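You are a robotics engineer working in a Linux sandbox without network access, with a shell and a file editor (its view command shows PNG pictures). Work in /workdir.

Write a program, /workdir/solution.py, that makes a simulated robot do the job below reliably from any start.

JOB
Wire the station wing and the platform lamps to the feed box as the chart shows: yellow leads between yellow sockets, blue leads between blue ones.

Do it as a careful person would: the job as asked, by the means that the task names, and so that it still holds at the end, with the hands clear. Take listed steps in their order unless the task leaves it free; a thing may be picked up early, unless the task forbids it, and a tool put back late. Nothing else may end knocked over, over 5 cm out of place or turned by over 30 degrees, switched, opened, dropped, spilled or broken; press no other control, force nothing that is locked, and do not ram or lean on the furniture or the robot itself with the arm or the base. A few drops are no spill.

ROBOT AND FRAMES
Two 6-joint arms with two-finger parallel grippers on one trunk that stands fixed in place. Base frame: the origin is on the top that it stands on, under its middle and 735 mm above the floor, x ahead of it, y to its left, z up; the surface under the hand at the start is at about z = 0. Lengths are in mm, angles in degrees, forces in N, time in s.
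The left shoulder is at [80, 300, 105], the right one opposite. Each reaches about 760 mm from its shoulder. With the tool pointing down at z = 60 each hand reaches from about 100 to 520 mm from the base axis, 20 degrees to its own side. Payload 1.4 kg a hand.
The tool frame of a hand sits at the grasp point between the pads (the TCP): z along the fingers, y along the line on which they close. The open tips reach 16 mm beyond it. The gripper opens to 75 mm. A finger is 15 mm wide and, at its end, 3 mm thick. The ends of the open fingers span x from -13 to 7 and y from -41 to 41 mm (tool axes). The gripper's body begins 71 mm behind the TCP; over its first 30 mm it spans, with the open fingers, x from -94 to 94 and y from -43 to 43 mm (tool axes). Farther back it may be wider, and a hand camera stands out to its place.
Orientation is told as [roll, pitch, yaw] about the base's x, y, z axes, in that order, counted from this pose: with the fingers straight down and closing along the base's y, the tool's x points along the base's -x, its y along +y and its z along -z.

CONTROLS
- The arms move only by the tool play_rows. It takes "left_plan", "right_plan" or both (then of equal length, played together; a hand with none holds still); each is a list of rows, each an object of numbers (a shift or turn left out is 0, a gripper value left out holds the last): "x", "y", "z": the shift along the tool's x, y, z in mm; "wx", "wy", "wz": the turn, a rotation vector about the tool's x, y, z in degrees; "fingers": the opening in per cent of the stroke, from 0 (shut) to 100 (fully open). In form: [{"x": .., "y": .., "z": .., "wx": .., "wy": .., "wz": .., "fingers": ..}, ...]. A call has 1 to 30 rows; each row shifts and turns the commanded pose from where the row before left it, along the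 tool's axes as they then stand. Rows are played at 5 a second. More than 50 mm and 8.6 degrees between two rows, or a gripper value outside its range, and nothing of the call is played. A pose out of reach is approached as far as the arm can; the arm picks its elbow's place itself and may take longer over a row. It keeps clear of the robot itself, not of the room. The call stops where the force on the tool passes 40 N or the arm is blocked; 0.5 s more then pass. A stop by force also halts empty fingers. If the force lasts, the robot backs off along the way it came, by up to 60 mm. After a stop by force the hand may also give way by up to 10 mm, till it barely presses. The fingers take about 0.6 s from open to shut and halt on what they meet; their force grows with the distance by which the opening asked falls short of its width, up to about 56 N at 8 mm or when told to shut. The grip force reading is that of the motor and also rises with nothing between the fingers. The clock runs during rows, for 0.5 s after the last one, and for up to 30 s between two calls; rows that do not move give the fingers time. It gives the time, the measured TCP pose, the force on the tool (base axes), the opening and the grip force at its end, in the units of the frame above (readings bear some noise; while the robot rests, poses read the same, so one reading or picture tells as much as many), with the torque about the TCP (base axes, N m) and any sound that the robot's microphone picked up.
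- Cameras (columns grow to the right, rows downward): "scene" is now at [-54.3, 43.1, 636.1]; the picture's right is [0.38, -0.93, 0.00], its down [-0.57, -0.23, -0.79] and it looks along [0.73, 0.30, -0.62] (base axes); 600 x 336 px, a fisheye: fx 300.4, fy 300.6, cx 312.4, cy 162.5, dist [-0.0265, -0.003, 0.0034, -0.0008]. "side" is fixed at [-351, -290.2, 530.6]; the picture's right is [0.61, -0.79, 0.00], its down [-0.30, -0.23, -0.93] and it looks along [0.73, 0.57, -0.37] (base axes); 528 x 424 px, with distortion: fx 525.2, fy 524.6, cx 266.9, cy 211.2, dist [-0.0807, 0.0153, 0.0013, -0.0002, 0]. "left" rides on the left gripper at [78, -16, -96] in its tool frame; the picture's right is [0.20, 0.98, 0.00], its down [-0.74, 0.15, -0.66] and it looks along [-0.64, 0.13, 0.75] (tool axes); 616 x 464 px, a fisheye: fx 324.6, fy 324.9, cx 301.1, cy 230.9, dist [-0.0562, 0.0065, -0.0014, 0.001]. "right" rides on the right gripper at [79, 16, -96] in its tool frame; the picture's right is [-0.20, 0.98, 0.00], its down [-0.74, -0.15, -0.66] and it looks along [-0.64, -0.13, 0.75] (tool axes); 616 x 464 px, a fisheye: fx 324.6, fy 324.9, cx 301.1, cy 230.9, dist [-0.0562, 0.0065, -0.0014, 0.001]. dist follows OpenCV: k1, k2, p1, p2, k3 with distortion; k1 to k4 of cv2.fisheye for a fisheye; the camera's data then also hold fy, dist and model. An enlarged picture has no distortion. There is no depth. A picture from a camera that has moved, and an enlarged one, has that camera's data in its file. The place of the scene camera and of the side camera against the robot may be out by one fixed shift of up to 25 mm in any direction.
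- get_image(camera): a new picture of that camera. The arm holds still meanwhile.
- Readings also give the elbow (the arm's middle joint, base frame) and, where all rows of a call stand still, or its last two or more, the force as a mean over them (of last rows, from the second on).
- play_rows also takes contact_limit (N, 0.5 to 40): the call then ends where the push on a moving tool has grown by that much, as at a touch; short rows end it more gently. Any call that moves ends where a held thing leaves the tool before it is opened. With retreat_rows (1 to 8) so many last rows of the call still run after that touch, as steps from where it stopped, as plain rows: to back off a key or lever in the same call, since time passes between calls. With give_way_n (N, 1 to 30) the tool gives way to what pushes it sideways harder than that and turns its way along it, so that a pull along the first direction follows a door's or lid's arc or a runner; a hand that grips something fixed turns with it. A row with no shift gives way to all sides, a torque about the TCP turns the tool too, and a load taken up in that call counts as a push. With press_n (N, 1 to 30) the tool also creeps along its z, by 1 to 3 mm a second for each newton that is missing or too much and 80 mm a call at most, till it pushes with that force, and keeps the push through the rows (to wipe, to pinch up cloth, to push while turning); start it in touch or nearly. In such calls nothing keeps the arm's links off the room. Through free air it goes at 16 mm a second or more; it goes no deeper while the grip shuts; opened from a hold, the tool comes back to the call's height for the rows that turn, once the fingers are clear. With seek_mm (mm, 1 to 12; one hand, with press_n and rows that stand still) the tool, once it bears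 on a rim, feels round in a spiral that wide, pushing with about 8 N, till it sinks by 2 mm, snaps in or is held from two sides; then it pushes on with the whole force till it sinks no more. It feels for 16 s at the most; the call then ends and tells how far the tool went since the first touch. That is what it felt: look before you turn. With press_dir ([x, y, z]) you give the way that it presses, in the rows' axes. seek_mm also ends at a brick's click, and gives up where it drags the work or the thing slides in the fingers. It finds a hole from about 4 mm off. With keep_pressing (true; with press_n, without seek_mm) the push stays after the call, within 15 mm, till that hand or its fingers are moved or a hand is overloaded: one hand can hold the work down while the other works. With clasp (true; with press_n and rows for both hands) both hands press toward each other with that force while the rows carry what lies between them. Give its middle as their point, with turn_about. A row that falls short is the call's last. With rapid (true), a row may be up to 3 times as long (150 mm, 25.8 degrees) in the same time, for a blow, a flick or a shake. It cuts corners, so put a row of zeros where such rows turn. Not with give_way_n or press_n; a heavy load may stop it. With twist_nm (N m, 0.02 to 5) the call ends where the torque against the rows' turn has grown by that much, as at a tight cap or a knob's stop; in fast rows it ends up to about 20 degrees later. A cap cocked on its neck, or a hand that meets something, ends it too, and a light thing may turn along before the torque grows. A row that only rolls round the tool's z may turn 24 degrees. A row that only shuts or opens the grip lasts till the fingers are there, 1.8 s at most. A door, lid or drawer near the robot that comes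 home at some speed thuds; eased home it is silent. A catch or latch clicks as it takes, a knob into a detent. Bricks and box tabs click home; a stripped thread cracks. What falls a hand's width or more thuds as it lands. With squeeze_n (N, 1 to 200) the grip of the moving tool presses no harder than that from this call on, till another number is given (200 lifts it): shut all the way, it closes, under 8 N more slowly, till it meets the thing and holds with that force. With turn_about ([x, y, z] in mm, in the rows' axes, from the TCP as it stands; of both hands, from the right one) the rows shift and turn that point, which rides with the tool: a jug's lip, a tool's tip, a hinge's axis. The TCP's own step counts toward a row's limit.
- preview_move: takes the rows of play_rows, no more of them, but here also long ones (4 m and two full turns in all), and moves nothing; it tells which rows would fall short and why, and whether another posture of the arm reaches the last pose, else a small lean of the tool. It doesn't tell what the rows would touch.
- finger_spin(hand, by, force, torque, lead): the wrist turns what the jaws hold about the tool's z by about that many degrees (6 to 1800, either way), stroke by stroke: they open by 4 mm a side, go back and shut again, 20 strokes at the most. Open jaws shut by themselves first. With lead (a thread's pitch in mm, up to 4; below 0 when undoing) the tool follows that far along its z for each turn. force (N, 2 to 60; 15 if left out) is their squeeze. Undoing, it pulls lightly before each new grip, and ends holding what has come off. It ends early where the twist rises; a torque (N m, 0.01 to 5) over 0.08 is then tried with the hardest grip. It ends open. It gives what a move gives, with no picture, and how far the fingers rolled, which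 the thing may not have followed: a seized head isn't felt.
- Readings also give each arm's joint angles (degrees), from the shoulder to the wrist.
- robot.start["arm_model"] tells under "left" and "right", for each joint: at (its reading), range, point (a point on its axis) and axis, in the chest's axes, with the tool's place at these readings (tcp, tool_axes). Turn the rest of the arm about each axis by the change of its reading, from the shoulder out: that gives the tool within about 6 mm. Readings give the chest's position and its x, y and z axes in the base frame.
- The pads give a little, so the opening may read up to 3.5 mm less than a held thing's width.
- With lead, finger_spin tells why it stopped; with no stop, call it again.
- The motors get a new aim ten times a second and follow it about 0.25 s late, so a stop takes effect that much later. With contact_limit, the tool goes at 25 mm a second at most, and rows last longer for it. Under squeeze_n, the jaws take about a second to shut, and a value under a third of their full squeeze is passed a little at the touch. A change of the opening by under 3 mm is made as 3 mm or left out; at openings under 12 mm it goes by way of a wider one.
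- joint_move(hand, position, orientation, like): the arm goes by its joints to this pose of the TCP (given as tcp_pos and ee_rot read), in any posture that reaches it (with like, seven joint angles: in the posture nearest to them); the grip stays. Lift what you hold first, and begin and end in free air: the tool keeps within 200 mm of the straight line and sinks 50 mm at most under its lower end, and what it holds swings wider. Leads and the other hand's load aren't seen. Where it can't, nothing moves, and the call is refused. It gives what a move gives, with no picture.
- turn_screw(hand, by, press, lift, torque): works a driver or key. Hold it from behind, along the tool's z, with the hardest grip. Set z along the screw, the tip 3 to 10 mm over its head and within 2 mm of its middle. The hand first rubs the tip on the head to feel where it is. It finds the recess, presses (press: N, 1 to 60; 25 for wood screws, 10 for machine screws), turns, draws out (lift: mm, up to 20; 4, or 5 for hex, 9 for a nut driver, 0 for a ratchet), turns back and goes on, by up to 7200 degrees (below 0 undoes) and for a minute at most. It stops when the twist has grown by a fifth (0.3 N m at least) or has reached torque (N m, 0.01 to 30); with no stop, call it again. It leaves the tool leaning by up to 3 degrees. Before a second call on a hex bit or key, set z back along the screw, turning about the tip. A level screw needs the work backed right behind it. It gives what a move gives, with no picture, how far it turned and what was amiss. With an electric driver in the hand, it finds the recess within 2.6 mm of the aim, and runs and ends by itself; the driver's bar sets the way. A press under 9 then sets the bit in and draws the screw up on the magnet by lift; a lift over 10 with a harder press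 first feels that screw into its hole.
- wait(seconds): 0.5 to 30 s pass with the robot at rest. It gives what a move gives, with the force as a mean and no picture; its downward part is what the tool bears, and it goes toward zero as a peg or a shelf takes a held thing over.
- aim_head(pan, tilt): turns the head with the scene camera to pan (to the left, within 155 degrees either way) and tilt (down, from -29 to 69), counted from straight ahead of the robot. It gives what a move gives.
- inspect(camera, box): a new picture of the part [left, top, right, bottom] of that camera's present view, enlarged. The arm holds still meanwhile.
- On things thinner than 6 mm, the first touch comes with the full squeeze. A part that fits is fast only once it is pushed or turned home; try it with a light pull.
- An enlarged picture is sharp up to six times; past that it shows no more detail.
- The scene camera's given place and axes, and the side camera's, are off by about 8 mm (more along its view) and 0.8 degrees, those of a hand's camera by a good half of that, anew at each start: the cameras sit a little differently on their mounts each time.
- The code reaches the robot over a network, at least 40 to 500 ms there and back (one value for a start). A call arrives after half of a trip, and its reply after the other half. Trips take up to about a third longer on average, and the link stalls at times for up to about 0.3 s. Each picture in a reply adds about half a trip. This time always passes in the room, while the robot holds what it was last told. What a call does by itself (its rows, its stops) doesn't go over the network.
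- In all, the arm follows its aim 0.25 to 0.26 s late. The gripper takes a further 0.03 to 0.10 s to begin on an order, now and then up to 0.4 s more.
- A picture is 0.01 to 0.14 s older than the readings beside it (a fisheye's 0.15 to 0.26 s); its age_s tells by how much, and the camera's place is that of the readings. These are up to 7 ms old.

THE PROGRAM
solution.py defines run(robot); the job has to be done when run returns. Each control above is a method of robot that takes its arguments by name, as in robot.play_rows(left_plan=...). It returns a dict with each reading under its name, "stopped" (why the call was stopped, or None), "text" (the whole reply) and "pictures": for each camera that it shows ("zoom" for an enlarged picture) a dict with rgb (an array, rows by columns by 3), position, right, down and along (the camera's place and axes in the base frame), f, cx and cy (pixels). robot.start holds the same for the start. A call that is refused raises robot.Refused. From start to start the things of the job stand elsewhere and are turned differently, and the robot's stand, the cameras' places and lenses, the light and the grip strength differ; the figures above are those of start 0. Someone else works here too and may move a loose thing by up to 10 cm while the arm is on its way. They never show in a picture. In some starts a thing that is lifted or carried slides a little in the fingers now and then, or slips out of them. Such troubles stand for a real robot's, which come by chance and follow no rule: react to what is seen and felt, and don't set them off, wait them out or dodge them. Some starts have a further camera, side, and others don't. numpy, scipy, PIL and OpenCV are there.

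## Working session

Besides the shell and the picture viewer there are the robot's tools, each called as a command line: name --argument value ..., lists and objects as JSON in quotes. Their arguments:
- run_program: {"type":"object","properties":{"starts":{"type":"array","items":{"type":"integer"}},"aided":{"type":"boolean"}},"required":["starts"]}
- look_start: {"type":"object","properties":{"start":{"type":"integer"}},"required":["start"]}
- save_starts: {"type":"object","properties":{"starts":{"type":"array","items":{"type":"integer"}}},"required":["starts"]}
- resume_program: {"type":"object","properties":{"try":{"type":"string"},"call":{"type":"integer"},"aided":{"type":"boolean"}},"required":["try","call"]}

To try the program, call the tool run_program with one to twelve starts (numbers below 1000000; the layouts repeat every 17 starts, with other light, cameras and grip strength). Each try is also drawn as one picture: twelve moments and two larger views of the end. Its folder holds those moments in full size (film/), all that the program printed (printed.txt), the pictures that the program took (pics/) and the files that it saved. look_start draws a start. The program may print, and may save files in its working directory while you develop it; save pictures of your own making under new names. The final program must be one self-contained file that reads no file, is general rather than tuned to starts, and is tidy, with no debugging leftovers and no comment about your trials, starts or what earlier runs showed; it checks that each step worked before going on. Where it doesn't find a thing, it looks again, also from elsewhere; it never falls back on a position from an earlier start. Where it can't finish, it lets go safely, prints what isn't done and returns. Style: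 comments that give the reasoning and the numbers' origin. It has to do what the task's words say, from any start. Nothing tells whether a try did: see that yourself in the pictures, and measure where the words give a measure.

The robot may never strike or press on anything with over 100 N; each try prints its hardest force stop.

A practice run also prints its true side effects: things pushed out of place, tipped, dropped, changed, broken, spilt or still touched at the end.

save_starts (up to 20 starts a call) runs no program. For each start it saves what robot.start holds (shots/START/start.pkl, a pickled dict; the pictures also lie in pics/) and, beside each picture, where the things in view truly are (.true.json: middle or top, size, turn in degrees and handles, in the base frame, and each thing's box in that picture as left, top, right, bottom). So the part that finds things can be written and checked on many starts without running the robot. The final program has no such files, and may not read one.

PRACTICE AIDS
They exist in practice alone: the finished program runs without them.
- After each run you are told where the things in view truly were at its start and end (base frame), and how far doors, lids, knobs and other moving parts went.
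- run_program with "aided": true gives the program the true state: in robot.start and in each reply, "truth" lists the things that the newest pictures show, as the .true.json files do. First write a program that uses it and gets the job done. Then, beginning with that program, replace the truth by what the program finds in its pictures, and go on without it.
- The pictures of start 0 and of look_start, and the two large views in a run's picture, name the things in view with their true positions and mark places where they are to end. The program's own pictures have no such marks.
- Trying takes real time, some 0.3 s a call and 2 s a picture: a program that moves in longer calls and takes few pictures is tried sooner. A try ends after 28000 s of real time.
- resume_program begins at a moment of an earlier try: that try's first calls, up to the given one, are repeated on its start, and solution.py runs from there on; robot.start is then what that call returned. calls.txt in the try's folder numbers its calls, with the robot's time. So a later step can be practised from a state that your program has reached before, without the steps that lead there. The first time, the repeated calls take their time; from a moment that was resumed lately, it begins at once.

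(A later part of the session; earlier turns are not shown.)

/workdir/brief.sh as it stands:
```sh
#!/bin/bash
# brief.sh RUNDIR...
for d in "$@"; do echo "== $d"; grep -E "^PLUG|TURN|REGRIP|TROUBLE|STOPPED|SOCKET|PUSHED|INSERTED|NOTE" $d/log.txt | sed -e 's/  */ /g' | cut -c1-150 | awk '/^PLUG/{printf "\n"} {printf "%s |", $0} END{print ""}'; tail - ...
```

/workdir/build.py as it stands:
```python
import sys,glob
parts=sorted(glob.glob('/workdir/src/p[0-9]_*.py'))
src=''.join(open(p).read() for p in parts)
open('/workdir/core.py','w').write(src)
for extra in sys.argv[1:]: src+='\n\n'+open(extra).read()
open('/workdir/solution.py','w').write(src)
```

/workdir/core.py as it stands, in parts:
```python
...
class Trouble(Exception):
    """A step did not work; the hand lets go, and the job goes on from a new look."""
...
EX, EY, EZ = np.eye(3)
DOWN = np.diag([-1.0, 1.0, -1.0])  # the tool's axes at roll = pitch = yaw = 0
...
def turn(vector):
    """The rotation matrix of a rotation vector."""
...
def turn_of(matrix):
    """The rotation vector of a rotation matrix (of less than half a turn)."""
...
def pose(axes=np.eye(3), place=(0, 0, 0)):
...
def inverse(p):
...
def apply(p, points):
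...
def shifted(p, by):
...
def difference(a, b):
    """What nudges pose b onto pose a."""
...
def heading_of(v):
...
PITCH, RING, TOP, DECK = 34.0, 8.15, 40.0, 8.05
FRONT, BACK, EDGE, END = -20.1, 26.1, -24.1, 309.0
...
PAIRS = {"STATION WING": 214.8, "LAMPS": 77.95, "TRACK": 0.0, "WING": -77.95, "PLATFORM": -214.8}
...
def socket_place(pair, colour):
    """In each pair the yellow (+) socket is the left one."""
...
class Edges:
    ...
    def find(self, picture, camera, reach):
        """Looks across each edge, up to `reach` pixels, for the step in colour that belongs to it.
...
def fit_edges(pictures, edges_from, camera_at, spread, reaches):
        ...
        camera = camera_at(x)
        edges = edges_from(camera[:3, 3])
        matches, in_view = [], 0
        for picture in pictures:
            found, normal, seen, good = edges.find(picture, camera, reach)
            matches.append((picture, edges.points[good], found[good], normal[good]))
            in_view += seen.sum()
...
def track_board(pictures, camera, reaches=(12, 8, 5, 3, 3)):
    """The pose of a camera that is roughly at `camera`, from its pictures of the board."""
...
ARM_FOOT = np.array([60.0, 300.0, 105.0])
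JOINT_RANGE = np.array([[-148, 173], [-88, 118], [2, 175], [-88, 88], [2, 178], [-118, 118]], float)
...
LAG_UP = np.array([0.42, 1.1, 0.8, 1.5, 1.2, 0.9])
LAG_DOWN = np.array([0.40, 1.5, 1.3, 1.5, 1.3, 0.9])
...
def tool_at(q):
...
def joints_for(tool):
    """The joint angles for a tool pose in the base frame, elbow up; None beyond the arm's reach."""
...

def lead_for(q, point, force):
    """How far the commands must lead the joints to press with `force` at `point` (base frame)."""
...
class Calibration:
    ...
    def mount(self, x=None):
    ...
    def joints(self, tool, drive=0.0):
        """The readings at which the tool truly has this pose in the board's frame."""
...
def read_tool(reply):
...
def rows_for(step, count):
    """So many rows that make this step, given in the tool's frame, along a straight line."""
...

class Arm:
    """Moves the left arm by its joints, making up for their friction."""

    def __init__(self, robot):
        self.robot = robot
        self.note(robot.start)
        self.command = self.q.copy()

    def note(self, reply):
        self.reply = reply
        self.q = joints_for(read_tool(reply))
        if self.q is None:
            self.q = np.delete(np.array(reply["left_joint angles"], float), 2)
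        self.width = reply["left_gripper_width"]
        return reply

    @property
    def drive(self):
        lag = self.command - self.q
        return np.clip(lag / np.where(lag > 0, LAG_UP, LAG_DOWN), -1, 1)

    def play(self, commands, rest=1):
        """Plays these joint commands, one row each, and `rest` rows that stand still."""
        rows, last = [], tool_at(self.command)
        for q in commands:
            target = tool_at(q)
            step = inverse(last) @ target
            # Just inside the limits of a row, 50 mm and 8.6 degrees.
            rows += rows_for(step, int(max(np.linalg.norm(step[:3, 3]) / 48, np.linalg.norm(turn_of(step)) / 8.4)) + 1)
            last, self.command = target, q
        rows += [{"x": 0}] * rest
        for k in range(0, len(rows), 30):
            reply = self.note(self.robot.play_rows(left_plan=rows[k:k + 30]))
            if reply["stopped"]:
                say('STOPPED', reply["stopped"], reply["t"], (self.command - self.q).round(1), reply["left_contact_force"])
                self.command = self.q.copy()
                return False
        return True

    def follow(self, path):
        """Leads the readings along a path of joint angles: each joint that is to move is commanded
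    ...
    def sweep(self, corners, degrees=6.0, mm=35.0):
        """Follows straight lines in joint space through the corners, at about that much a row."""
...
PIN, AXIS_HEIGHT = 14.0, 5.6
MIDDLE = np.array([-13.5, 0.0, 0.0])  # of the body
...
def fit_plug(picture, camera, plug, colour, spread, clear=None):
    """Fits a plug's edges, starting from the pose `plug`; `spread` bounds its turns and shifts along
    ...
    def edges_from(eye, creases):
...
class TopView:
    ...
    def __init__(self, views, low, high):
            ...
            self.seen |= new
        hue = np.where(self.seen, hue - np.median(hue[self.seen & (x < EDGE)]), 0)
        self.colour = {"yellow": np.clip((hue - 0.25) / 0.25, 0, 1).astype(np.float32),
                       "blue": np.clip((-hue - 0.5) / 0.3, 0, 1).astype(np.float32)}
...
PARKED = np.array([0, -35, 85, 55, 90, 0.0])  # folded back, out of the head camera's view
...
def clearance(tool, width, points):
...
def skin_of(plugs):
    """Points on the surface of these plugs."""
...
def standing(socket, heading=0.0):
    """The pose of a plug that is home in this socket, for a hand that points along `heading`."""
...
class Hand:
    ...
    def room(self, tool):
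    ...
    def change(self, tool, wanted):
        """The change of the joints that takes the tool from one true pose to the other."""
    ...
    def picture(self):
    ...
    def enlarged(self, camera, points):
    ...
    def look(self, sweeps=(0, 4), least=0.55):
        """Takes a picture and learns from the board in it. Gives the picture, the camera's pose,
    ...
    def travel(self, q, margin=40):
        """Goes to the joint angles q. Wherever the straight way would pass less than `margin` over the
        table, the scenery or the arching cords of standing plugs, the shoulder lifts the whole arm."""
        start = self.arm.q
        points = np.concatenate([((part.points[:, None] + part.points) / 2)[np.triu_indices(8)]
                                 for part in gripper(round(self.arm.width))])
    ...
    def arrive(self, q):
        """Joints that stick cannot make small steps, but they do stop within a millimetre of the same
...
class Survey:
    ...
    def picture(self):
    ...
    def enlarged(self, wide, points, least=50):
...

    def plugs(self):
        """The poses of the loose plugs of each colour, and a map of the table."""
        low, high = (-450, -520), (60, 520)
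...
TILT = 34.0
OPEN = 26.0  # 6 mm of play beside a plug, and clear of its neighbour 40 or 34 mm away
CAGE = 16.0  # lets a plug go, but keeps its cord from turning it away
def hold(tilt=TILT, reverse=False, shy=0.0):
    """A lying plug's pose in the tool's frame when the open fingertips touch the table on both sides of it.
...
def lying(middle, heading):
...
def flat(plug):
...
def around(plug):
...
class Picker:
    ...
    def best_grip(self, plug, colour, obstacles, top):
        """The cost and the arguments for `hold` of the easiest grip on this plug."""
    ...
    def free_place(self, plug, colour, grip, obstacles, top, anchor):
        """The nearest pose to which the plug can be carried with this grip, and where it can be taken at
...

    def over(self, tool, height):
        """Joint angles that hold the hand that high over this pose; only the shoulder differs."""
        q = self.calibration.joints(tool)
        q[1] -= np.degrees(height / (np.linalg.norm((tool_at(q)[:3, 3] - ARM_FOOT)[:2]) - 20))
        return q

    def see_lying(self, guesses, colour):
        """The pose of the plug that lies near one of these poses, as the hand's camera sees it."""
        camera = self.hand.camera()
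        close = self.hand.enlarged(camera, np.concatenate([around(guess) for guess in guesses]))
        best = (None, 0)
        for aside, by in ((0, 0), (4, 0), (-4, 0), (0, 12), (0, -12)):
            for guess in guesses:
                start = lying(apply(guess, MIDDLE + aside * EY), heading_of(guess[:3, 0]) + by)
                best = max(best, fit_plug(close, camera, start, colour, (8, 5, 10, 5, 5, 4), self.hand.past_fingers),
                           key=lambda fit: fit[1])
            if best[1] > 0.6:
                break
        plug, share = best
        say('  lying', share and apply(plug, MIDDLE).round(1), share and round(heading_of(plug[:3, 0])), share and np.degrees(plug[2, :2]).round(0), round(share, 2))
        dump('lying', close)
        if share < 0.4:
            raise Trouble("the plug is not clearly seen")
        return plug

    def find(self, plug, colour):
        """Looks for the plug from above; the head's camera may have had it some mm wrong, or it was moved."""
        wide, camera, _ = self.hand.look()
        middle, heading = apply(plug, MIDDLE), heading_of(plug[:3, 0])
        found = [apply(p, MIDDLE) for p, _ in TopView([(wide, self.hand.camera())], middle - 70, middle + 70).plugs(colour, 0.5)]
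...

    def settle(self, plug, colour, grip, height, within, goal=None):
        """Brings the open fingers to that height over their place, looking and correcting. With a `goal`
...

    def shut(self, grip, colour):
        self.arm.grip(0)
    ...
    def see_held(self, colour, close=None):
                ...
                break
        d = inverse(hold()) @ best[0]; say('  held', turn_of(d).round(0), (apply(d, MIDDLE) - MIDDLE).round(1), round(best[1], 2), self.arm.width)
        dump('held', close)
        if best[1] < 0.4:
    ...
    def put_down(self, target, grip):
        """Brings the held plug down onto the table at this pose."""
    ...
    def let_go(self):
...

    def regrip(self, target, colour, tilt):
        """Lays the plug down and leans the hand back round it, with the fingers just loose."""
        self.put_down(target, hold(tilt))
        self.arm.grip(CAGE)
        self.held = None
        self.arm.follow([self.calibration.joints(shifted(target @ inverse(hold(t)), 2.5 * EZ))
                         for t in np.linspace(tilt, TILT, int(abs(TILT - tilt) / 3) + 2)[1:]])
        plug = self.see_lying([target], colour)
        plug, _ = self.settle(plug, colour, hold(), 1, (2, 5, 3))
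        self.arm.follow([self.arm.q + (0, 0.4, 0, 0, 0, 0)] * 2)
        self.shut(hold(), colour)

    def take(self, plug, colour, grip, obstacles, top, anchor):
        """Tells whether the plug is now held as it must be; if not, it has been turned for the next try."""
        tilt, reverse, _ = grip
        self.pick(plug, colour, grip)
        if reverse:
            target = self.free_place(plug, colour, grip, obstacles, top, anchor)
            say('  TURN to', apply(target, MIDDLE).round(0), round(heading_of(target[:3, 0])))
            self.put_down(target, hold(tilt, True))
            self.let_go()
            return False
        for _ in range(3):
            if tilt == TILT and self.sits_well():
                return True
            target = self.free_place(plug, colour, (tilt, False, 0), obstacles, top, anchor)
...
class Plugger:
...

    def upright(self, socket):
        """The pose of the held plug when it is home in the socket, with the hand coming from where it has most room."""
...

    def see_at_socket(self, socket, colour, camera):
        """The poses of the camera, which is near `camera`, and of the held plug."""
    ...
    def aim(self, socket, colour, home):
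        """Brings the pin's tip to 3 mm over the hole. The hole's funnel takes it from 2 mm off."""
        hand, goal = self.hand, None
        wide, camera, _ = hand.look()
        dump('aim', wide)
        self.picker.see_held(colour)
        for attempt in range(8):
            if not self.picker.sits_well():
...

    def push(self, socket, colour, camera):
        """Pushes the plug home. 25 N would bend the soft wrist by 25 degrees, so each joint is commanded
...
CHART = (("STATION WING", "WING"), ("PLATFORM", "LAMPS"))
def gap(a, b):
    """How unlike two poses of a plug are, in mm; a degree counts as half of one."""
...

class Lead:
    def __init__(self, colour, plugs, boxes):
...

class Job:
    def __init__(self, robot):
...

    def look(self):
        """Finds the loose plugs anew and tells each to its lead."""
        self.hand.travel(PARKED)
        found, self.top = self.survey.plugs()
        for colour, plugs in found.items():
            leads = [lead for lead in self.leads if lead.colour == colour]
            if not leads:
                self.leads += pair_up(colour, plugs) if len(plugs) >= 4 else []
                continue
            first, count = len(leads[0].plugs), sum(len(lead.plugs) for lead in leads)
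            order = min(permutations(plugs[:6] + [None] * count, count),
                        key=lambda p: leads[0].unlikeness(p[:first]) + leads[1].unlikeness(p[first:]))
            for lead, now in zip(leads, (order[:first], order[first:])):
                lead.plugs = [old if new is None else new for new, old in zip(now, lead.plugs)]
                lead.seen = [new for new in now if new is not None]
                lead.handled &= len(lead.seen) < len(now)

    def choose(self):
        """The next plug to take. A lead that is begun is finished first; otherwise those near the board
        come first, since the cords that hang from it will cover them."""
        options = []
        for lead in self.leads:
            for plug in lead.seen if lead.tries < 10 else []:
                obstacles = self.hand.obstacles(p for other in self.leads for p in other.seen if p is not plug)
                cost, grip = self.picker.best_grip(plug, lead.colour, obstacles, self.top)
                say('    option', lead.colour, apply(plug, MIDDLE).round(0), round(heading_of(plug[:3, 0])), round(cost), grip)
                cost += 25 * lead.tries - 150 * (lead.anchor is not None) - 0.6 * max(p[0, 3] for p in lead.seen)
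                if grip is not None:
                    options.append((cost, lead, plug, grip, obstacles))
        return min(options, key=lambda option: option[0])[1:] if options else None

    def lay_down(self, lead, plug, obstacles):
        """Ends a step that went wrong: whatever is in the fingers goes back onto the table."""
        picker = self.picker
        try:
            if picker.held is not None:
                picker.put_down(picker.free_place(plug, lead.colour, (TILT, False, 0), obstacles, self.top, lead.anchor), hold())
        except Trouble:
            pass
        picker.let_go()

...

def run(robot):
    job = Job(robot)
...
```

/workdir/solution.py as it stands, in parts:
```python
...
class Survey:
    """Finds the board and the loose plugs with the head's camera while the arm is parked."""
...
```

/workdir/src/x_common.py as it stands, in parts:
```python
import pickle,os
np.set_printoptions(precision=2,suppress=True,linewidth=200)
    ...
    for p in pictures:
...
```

```bash
cd /workdir && cp -r src src_ctx3 && python3 - <<'EOF'
import re
def sub(path, old, new):
    s=open(path).read()
    assert s.count(old)==1, (path, old, s.count(old))
    open(path,'w').write(s.replace(old,new))

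# ---- guards
sub('src/p2_board.py','''        edges = edges_from(camera[:3, 3])
        matches, in_view = [], 0
''','''        edges = edges_from(camera[:3, 3])
        if not len(edges.points):
            return x, 0 * prior, 0, 0
        matches, in_view = [], 0
''')
sub('src/p4_plug.py','''        hue = np.where(self.seen, hue - np.median(hue[self.seen & (x < EDGE)]), 0)
''','''        table = hue[self.seen & (x < EDGE)]
        hue = np.where(self.seen, hue - np.median(table), 0) if len(table) else 0 * hue
''')

# ---- the arm
s=open('src/p3_arm.py').read()
a=s.index('class Arm:'); b=s.index('    def follow(self, path):')
s=s[:a]+'''class Arm:
    """Moves the left arm by its joints, making up for their friction."""

    def __init__(self, robot):
        self.robot = robot
        self.snapped = False  # whether a plug was heard to go home
        self.adrift = False   # whether the commanded pose is known only roughly
        self.note(robot.start)
        self.command = self.q.copy()

    def note(self, reply):
        self.reply = reply
        self.q = joints_for(read_tool(reply))
        if self.q is None:
            self.q = np.delete(np.array(reply["left_joint angles"], float), 2)
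        self.width = reply["left_gripper_width"]
        self.snapped |= "snap" in reply["text"]
        say_if('heard' in reply["text"], '  HEARD', [l for l in reply["text"].split('\\n') if 'heard' in l], reply['t'])
        return reply

    @property
    def drive(self):
        lag = self.command - self.q
        return np.clip(lag / np.where(lag > 0, LAG_UP, LAG_DOWN), -1, 1)

    def rows_to(self, commands):
        rows, last = [], tool_at(self.command)
        for target in map(tool_at, commands):
            step, last = inverse(last) @ target, target
            # Just inside the limits of a row, 50 mm and 8.6 degrees.
            rows += rows_for(step, int(max(np.linalg.norm(step[:3, 3]) / 48, np.linalg.norm(turn_of(step)) / 8.4)) + 1)
        return rows

    def reaches(self, commands):
        text = self.robot.preview_move(left_plan=self.rows_to(commands))["text"]
        say_if("short" in text or not PREVIEWED, '  preview', PREVIEWED.append(1), text[:300])
        return "short by" not in text

    def play(self, commands, rest=1):
        """Plays these joint commands, one row each, and `rest` rows that stand still."""
        rows = self.rows_to(commands) + [{"x": 0}] * rest
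        self.command = commands[-1]
        for k in range(0, len(rows), 30):
            reply = self.note(self.robot.play_rows(left_plan=rows[k:k + 30]))
            self.adrift |= bool(reply["stopped"]) or "out of reach" in reply["text"]
            say_if("out of reach" in reply["text"], 'NOTE', [l for l in reply["text"].split('\\n') if 'out of reach' in l])
            if reply["stopped"]:
                say('STOPPED', reply["stopped"][:70], reply["t"], (self.command - self.q).round(1), reply["left_contact_force"])
                self.command = self.q.copy()
                return False
        return True

    def anchor(self):
        """Rows are steps from the commanded pose, which a stop or a pose out of reach shifts by an unknown
        amount. A joint move to where the hand is makes it known again; that needs free air."""
        q = np.clip(self.q, JOINT_RANGE[:, 0] + 1, JOINT_RANGE[:, 1] - 1)
        tool = tool_at(q)
        m = tool[:3, :3] @ DOWN
        angles = np.degrees([np.arctan2(m[2, 1], m[2, 2]), -np.arcsin(m[2, 0]), np.arctan2(m[1, 0], m[0, 0])])
        try:
            self.note(self.robot.joint_move(hand="left", position=tool[:3, 3].tolist(), orientation=angles.tolist(),
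                                            like=np.insert(q, 2, 0).tolist()))
            say('NOTE anchored', self.command - q, self.q - q)
            self.command, self.adrift = q, False
        except self.robot.Refused as why:
            say('NOTE anchor refused', why)
            pass  # the next move tries again from elsewhere

'''+s[b:]
open('src/p3_arm.py','w').write(s)

sub('src/p5_hand.py','''        start = self.arm.q
        points = np.concatenate([((part''','''        if self.arm.adrift:
            self.arm.anchor()
        start = self.arm.q
        points = np.concatenate([((part''')

# ---- picking
s=open('src/p7_work.py').read()
a=s.index('    def see_lying(self'); b=s.index('    def find(self, plug')
s=s[:a]+'''    def see_lying(self, guesses, colour):
        """The pose of the plug that lies near one of these poses, as the hand's camera sees it."""
        camera = self.hand.camera()
        close = self.hand.enlarged(camera, np.concatenate([around(guess) for guess in guesses]))
        plug, merit = None, 0
        starts = [(0, 0, 0), *((*by, 0) for by in ((6, 0), (-6, 0), (0, 4), (0, -4))),
                  (0, 0, 14), (0, 0, -14), (12, 0, 0), (-12, 0, 0)]
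        for roll, (along, aside, by), guess in product((0, 30), starts, guesses):
            start = lying(apply(guess, MIDDLE + (along, aside, 0)), heading_of(guess[:3, 0]) + by) @ pose(turn(roll * EX))
            fit, share = fit_plug(close, camera, start, colour, (8, 5, 10, 5, 5, 4), self.hand.past_fingers)
            # A fit that floats over the table or sinks into it has most likely caught the wrong edges.
            share -= 0.02 * max(abs(apply(fit, MIDDLE)[2] - AXIS_HEIGHT) - 3, 0)
            if share > merit:
                plug, merit = fit, share
            if merit > 0.72:
                break
        say('  lying', merit and apply(plug, MIDDLE).round(1), merit and round(heading_of(plug[:3, 0])), merit and np.degrees(plug[2, :2]).round(0), round(merit, 2), (roll, along, aside, by))
        dump('lying', close)
        if merit < 0.35:
            raise Trouble("the plug is not clearly seen")
        return plug

'''+s[b:]
a=s.index('    def settle(self'); b=s.index('    def shut(self')
s=s[:a]+'''    def settle(self, plug, colour, grip, height, within, goal):
        """Brings the open fingers to that height over their place, looking and correcting.
        `goal` holds the joint angles that were last aimed at; the new ones are given back with the plug's pose."""
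        hand = self.hand
        for attempt in range(5):
            goal = goal + (1 if attempt < 2 else 0.7) * hand.change(hand.tool(), shifted(flat(plug) @ inverse(grip), height * EZ))
            if not hand.arrive(goal):
                raise Trouble("the hand met something over the plug")
            plug = self.see_lying([plug], colour)
            miss = apply(inverse(flat(plug)) @ hand.tool() @ grip, MIDDLE) - MIDDLE - height * EZ
            say('  settle', height, miss.round(1))
            if (np.abs(miss) < np.array(within) + 0.3 * attempt).all():
                return plug, goal
        raise Trouble("the fingers do not come to rest beside the plug")

'''+s[b:]
a=s.index('    def regrip(self'); b=s.index('    def take(self')
s=s[:a]+'''    def regrip(self, target, colour, tilt):
        """Lays the plug down and leans the hand back round it, with the fingers just loose."""
        arm, hand, ahead = self.arm, self.hand, target[:3, 0]
        self.put_down(target, hold(tilt))
        plug = shifted(target, ahead * (apply(inverse(hold(tilt)) @ self.held, MIDDLE) - MIDDLE)[0])
        arm.grip(CAGE)
        self.held = None
        # The fingers aim 1 mm back from their place, into the middle of what will do.
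        arm.follow([self.calibration.joints(shifted(plug @ inverse(hold(t)), 3 * EZ - ahead))
                    for t in np.linspace(tilt, TILT, int(abs(TILT - tilt) / 3) + 2)[1:]])
        goal = arm.q
        for attempt in range(4):
            plug = self.see_lying([plug], colour)
            miss = apply(plug, MIDDLE) - ahead - apply(hand.tool() @ hold(), MIDDLE)
            say('  cage', round(miss @ ahead, 1), miss.round(1))
            if abs(miss @ ahead) < 2 + 0.5 * attempt:
                break
            # The cord turns the plug as far as the fingers let it, so they must not follow it sideways.
            # Nor is there a run-up: it would lift them off the plug.
            goal = goal + hand.change(hand.tool(), shifted(hand.tool(), (miss @ ahead) * ahead + (miss[2] + 3) * EZ))
            arm.follow([goal] * 2)
        arm.follow([arm.q + (0, np.degrees((1.5 - miss[2]) / self.radius(arm.q)), 0, 0, 0, 0)] * 2)
        self.shut(hold(), colour)

'''+s[b:]
s=s.replace('''    def over(self, tool, height):
        """Joint angles that hold the hand that high over this pose; only the shoulder differs."""
        q = self.calibration.joints(tool)
        q[1] -= np.degrees(height / (np.linalg.norm((tool_at(q)[:3, 3] - ARM_FOOT)[:2]) - 20))
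        return q
''','''    def over(self, tool, height):
        """Joint angles that hold the hand that high over this pose."""
        q = self.calibration.joints(tool)
        if q is None:
            raise Trouble("the place is out of reach")
        return raised(q, height)
''').replace("arm.follow([arm.q + (0, np.degrees((1.5 - miss[2]) / self.radius(arm.q)), 0, 0, 0, 0)] * 2)","arm.follow([raised(arm.q, miss[2] - 1.5)] * 2)")
s=s.replace("""        d = inverse(hold()) @ best[0]; say('  held', turn_of(d).round(0), (apply(d, MIDDLE) - MIDDLE).round(1), round(best[1], 2), self.arm.width)
""","""        say('  held', best[1] and turn_of(inverse(hold()) @ best[0]).round(0), best[1] and (apply(inverse(hold()) @ best[0], MIDDLE) - MIDDLE).round(1), round(best[1], 2), self.arm.width)
""")

# ---- plugging
a=s.index('    def upright(self'); b=s.index('    def see_at_socket(self')
s=s[:a]+'''    def upright(self, socket, grip):
        """The pose of a plug that is home in the socket, turned so that a hand with this grip has most room."""
        foot = apply(inverse(self.calibration.board()), ARM_FOOT)
        neighbours = skin_of(standing(other) for other in self.hand.taken if (other != socket).any())

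        def merit(heading):
            tool = standing(socket, heading) @ inverse(grip)
            return (min(self.hand.room(tool), 12) * 10 + min(clearance(tool, OPEN, neighbours), 8) * 10
                    - abs(heading) * 0.6 - abs(heading - heading_of(socket - foot)) * 0.5)

        return standing(socket, max(range(-45, 46, 5), key=merit))

'''+s[b:]
s=s.replace('''        hand, goal = self.hand, None
        wide, camera, _ = hand.look()
''','''        hand, goal = self.hand, None
        # On the way down the shoulder will lean the plug 2 degrees forward, so it starts leaning back.
        home = home @ pose(place=PIN * EX) @ pose(turn(VARIANT['lean'] * EY)) @ pose(place=-PIN * EX)
        wide, camera, _ = hand.look()
''')
a=s.index('    def push(self')
s=s[:a]+'''    def press(self, socket, forces):
        """Presses down on the plug with these forces in turn, till it is heard to snap home.
        25 N would bend the soft wrist by 25 degrees, so each joint is commanded ahead of where it is by just
        its share of a straight downward force, and by its friction. Pushing on after the snap would only
        turn the plug in the fingers."""
        arm, board = self.arm, self.calibration.board()
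        first, up, side = arm.q, board[:3, 2], np.zeros(3)
        for force in forces:
            side += VARIANT['gain'] * np.cross(up, np.cross(np.array(arm.reply['left_contact_force']) - VARIANT['f0'], up))
            goal = arm.q + VARIANT['ff'] * np.array((0, LAG_UP[1], LAG_UP[2], -LAG_DOWN[3], 0, 0)) + lead_for(arm.q, apply(board, socket), side - force * up)
            commands = np.linspace(arm.command, goal, 4)[1:]
            if arm.snapped or not (arm.reaches(commands) and arm.play(commands, 2)):
                break
            say('  press', force, (arm.command - arm.q).round(1), (np.array(arm.reply['left_contact_force']) @ board[:3, :3]).round(1), arm.reply['left_ft_torque'], difference(tool_at(arm.q), tool_at(first)).round(1))
            VARIANT['last'] = force
            if np.linalg.norm(turn_of(inverse(tool_at(first)) @ tool_at(arm.q))) > 7:
                break  # the plug is turning in the fingers

    def ease(self):
        """Under a push the joints are wound up like springs; they must be eased before the fingers open."""
        arm = self.arm
        arm.play(np.linspace(arm.command, arm.q, int(np.abs(arm.command - arm.q).max() / 3) + 2)[1:])

    def leave(self):
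        """Lets go of the standing plug and draws the fingers straight back."""
        self.ease()
        self.arm.grip(OPEN - 3)
        self.picker.held = None
        tool = self.hand.tool()
        self.arm.sweep([self.arm.q + self.hand.change(tool, shifted(tool, -k * tool[:3, 2])) for k in (15, 30, 45)], 2, 8)

    def enter(self, socket, colour, home):
        """Lets the pin down into the hole; tells whether it is in. If not, the hand is up again."""
        arm, depth = self.arm, 0
        camera = self.aim(socket, colour, home)
        VARIANT['f0'] = np.array(arm.reply['left_contact_force'])
        arm.snapped = False
        # The shoulder makes the way down; the other joints stay where their friction holds them.
        board = self.calibration.board()
        arm.play([arm.q + (0, LAG_UP[1] + 1.2, 0.3, 0.5, 0, 0) + lead_for(arm.q, apply(board, socket), -3 * board[:3, 2])] * 2)
        try:
            self.press(socket, [8])
            depth = TOP - apply(self.see_at_socket(socket, colour, camera)[1], PIN * EX)[2]
        finally:
            # The pin slides in freely for 4 mm; if it has not, it stands on the rim.
            inside = depth > 2 or arm.snapped
            if not inside:
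                self.ease()
                arm.sweep([arm.q + self.hand.change(self.hand.tool(), shifted(self.hand.tool(), 20 * EZ))], 1, 5)
        return inside

    def insert(self, socket, colour):
        """Puts the held plug into the socket and lets go of it. Tells whether it snapped home."""
        home = self.upright(socket, hold())
        say('  SOCKET', socket[1], round(heading_of(-home[:3, 2])), next_variant())
        if not self.hand.travel(self.calibration.joints(shifted(home @ inverse(hold()), home[:3, 2] * 25 + 50 * EZ))):
            raise Trouble("the way to the socket is blocked")
        if not any(self.enter(socket, colour, home) for _ in range(3)):
            raise Trouble("the pin does not find the hole")
        # Beyond 26 N the wrist trails so far that the robot takes the arm to be blocked.
        self.press(socket, range(10, VARIANT['cap'] + 1, 2))
        probe(self, socket, colour)
        self.leave()
        say('  INSERTED', self.arm.snapped, VARIANT['last'], self.arm.reply['t'])
        return self.arm.snapped

    def seat(self, socket, colour, depth):
        """Pushes home a plug that stands only so deep in its socket. A steeper grip halves the lever
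        on the wrist, so that it can push harder. Tells whether the plug snapped home."""
        arm, hand = self.arm, self.hand
        for steeper in (26, 21, 16, 10, 0):
            grip = hold() @ pose(place=MIDDLE + 2 * EX) @ pose(turn(-steeper * EY)) @ pose(place=-MIDDLE - 2 * EX)
            tool = shifted(self.upright(socket, grip), (PIN - depth) * EZ) @ inverse(grip)
            if hand.room(tool) > 6:
                break
        say('  SEAT', socket[1], depth, steeper, round(heading_of(tool[:3, 2])), round(np.degrees(np.arccos(-tool[2, 2]))))
        arm.grip(OPEN - 3)
        if not hand.travel(self.calibration.joints(shifted(tool, -60 * tool[:3, 2]))):
            raise Trouble("the way to the socket is blocked")
        goal, camera = arm.q, hand.look()[1]
        try:
            for back in (25, 0, 0, 0, 0):
                goal = goal + hand.change(camera @ inverse(self.calibration.mount()), shifted(tool, -back * tool[:3, 2]))
                if not hand.arrive(goal):
                    raise Trouble("the hand met something at the socket")
                wide, camera, _ = hand.look()
                dump('seat', wide)
                say('  seat', back, difference(camera @ inverse(self.calibration.mount()), tool).round(1))
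                if np.linalg.norm((camera @ inverse(self.calibration.mount()) - tool)[:3, 3]) < 2:
                    break
            if arm.grip(0) < 7.5:
                raise Trouble("the plug is not in the fingers")
            say('  grip', arm.width)
            VARIANT['f0'] = np.array(arm.reply['left_contact_force'])
            arm.snapped = False
            self.press(socket, (6, 10, 14, 17, 20, 23, 26, 29, 32, 35))
        finally:
            self.leave()
        say('  SEATED', arm.snapped, VARIANT['last'], arm.reply['t'])
        return arm.snapped
'''
open('src/p7_work.py','w').write(s)

sub('src/p3_arm.py','''def lead_for(q, point, force):''','''def raised(q, height):
    """The joint angles at which the shoulder alone has lifted the hand by that much."""
    return q - (0, np.degrees(height / (np.linalg.norm((tool_at(q)[:3, 3] - ARM_FOOT)[:2]) - 20)), 0, 0, 0, 0)


def lead_for(q, point, force):''')

sub('src/p6_survey.py','''    def plugs(self):
''','''    def depth(self, socket, colour):
        """How deep a plug stands in this socket, and the share of its edges that bear that out."""
        close = self.enlarged(self.picture(), [socket + 15 * EZ])
        camera = track_board([close], self.camera, (5, 3, 3))[0]
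        fits = [fit_plug(close, camera, shifted(standing(socket, heading), (PIN - depth) * EZ), colour, (10, 1, 1, 2, 0.6, 0.6))
                for depth, heading in product((PIN, 9.5, 5), (0, 20, 40))]
        plug, share = max(fits, key=lambda fit: fit[1])
        say('  DEPTH', socket[1], round(TOP + PIN - plug[2, 3], 1), round(share, 2), [(round(TOP + PIN - p[2, 3]), round(s, 2)) for p, s in fits])
        dump('depth', close)
        return TOP + PIN - plug[2, 3], share

    def plugs(self):
''')

s=open('src/p8_job.py').read()
a=s.index('class Lead:'); b=s.index('class Job:')
s=s[:a]+'''class End:
    """One end of a lead, and the socket that it is meant for."""

    def __init__(self, plug, pair, colour):
        self.plug, self.seen = plug, True  # where its plug was last seen lying, and whether that was just now
        self.pair, self.socket = pair, socket_place(pair, colour)
        self.depth = None  # how deep the plug stands in the socket; None while it is loose
        self.tries = 0


class Lead:
    def __init__(self, colour, plugs, pairs):
        """Seen along the plugs, the left one goes to the left socket; the other way round,
        the cord would twist into a loop over the sockets."""
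        plugs = plugs if apply(inverse(plugs[0]), plugs[1][:3, 3])[1] < 0 else plugs[::-1]
        self.colour, self.handled = colour, False
        self.ends = [End(plug, pair, colour) for plug, pair in zip(plugs, sorted(pairs, key=PAIRS.get, reverse=True))]

    @property
    def loose(self):
        return [end for end in self.ends if end.depth is None]

    @property
    def anchor(self):
        """Where its cord is fast, if anywhere."""
        return next((end.socket for end in self.ends if end.depth is not None), None)

    def unlikeness(self, plugs):
        """How unlikely it is that its loose plugs now lie there (None: are not seen). A lead that the hand has
        left alone lies as before, or was shifted as a whole; the square root lets one plug go far."""
        before = [end.plug for end in self.loose]
        cost = sum(15 if new is None else np.sqrt(gap(new, old)) * (0.5 if self.handled else 1)
                   for new, old in zip(plugs, before))
        if len(plugs) == 2 and plugs[0] is not None and plugs[1] is not None:
            cost = min(cost, 7 + 2 * np.sqrt(gap(plugs[0] @ inverse(before[0]) @ before[1], plugs[1])))
        return cost


def pair_up(colour, plugs):
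    """The two leads of a colour. A lead is laid out doubled, with its plugs side by side.
    The one whose cord lies farther left goes to the station, which is on the left."""
    def apart(a, b):
        return min(gap(a @ pose(place=(0, side, 0)), b) for side in (-40, 40))

    order = min(permutations(plugs, 4), key=lambda p: apart(*p[:2]) + apart(*p[2:]))
    couples = sorted((order[:2], order[2:]), key=lambda couple: -apply(couple[0], (-150, 0, 0))[1])
    return [Lead(colour, couple, pairs) for couple, pairs in zip(couples, CHART)]


'''+s[b:]
a=s.index('    def look(self):'); b=s.index('def run(robot):')
s=s[:a]+'''    def look(self):
        """Finds the loose plugs anew and tells each to its lead."""
        self.hand.travel(PARKED)
        found, self.top = self.survey.plugs()
        for colour, plugs in found.items():
            leads = [lead for lead in self.leads if lead.colour == colour]
            if not leads:
                self.leads += pair_up(colour, plugs) if len(plugs) >= 4 else []
                continue
            first, count = len(leads[0].loose), sum(len(lead.loose) for lead in leads)
            order = min(permutations(plugs[:6] + [None] * count, count),
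                        key=lambda p: leads[0].unlikeness(p[:first]) + leads[1].unlikeness(p[first:]))
            for end, plug in zip(leads[0].loose + leads[1].loose, order):
                end.seen = plug is not None
                end.plug = plug if end.seen else end.plug
            for lead in leads:
                lead.handled &= not all(end.seen for end in lead.loose)

    def choose(self):
        """The next plug to take. A lead that is begun is finished first; otherwise those near the board
        come first, since the cords that hang from it will cover them."""
        options = []
        lying_ends = [(lead, end) for lead in self.leads for end in lead.loose if end.seen]
        for lead, end in lying_ends:
            obstacles = self.hand.obstacles(other.plug for _, other in lying_ends if other is not end)
            cost, grip = self.picker.best_grip(end.plug, lead.colour, obstacles, self.top)
            say('    option', lead.colour, end.pair, apply(end.plug, MIDDLE).round(0), round(heading_of(end.plug[:3, 0])), round(cost), grip)
            cost += 25 * end.tries - 150 * (lead.anchor is not None) - 0.6 * max(other.plug[0, 3] for other in lead.loose)
            if grip is not None and end.tries < 6:
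                options.append((cost, lead, end, grip, obstacles))
        return min(options, key=lambda option: option[0])[1:] if options else None

    def lay_down(self, lead, plug, obstacles):
        """Ends a step that went wrong: whatever is in the fingers goes back onto the table."""
        picker = self.picker
        try:
            if picker.held is not None:
                picker.put_down(picker.free_place(plug, lead.colour, (TILT, False, 0), obstacles, self.top, lead.anchor), hold())
        except Trouble:
            pass
        picker.let_go()

    def plug_in(self, lead, end, grip, obstacles):
        say('PLUG', lead.colour, end.pair, apply(end.plug, MIDDLE).round(0), round(heading_of(end.plug[:3, 0])), grip, self.arm.reply['t'])
        end.tries += 1
        lead.handled = True
        try:
            if not self.picker.take(end.plug, lead.colour, grip, obstacles, self.top, lead.anchor):
                return
            snapped = self.plugger.insert(end.socket, lead.colour)
        except Trouble as trouble:
            say('TROUBLE', trouble)
            return self.lay_down(lead, end.plug, obstacles)
        self.hand.taken.append(end.socket)
        self.hand.travel(PARKED)
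        end.depth = self.survey.depth(end.socket, lead.colour)[0]
        if not snapped:
            try:
                self.plugger.seat(end.socket, lead.colour, end.depth)
            except Trouble as trouble:
                say('TROUBLE', trouble)
            self.hand.travel(PARKED)
            end.depth = self.survey.depth(end.socket, lead.colour)[0]

    def work(self):
        self.look()
        while (choice := self.choose()) and self.arm.reply['t'] < 1200:
            self.plug_in(*choice)
            self.look()
        say('FINAL')
        print([(end.pair[:1] + lead.colour[0], end.depth and round(float(self.survey.depth(end.socket, lead.colour)[0]), 1)) for lead in self.leads for end in lead.ends])


'''+s[b:]
open('src/p8_job.py','w').write(s)

open('src/x_common.py','a').write('''def say_if(c,*a):
    if c: say(*a)
PREVIEWED=[]
VARIANT=dict(n=-1,last=0)
def next_variant():
    if VARIANT['n']<0: VARIANT['n']=int.from_bytes(os.urandom(1))%3
    VARIANT['n']+=1; k=VARIANT['n']%3
    VARIANT.update([dict(lean=0,gain=0.6,ff=0),dict(lean=2,gain=0,ff=1),dict(lean=2,gain=0.3,ff=1)][k]); VARIANT['cap']=12 if VARIANT['n']==4 else 26
    return 'ABC'[k]+str(VARIANT['cap'])
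def probe(pl,socket,colour):
    try: pl.see_at_socket(socket,colour,shifted(pl.hand.camera(),4*EZ))
    except Trouble as t: say('  probe',t)
''')
EOF
python3 build.py src/x_common.py && python3 - <<'EOF'
from core import *
np.set_printoptions(precision=2,suppress=True)
s=np.array([0,0,40.]); home=standing(s,0)
h2=home @ pose(place=PIN * EX) @ pose(turn(2 * EY)) @ pose(place=-PIN * EX)
print('lean', -np.degrees(h2[:2,0]))
for st in (0,26):
    grip = hold() @ pose(place=MIDDLE + 2 * EX) @ pose(turn(-st * EY)) @ pose(place=-MIDDLE - 2 * EX)
    tool=home@inverse(grip); print(st,tool[:3,2],apply(tool,[(7,0,16),(-8,0,16)]))
EOF
```

```text
lean [-2. -0.]
0 [ 0.83 -0.   -0.56] [[-2.79 -0.   43.75]
 [ 5.6  -0.   56.19]]
26 [ 0.99  0.   -0.14] [[ 0.89 -0.   43.31]
 [ 2.98 -0.   58.17]]
```

```bash
cd /workdir && sed -i 's/pose(turn(-steeper \* EY))/pose(turn(steeper * EY))/' src/p7_work.py && python3 build.py src/x_common.py && python3 -m pyflakes solution.py 2>/dev/null | head; python3 -c "import ast;ast.parse(open('solution.py').read())"; sed -i 's/PUSHED|INSERTED|NOTE/INSERTED|NOTE|SEAT|DEPTH|HEARD/' brief.sh
```

```text
(no output)
```

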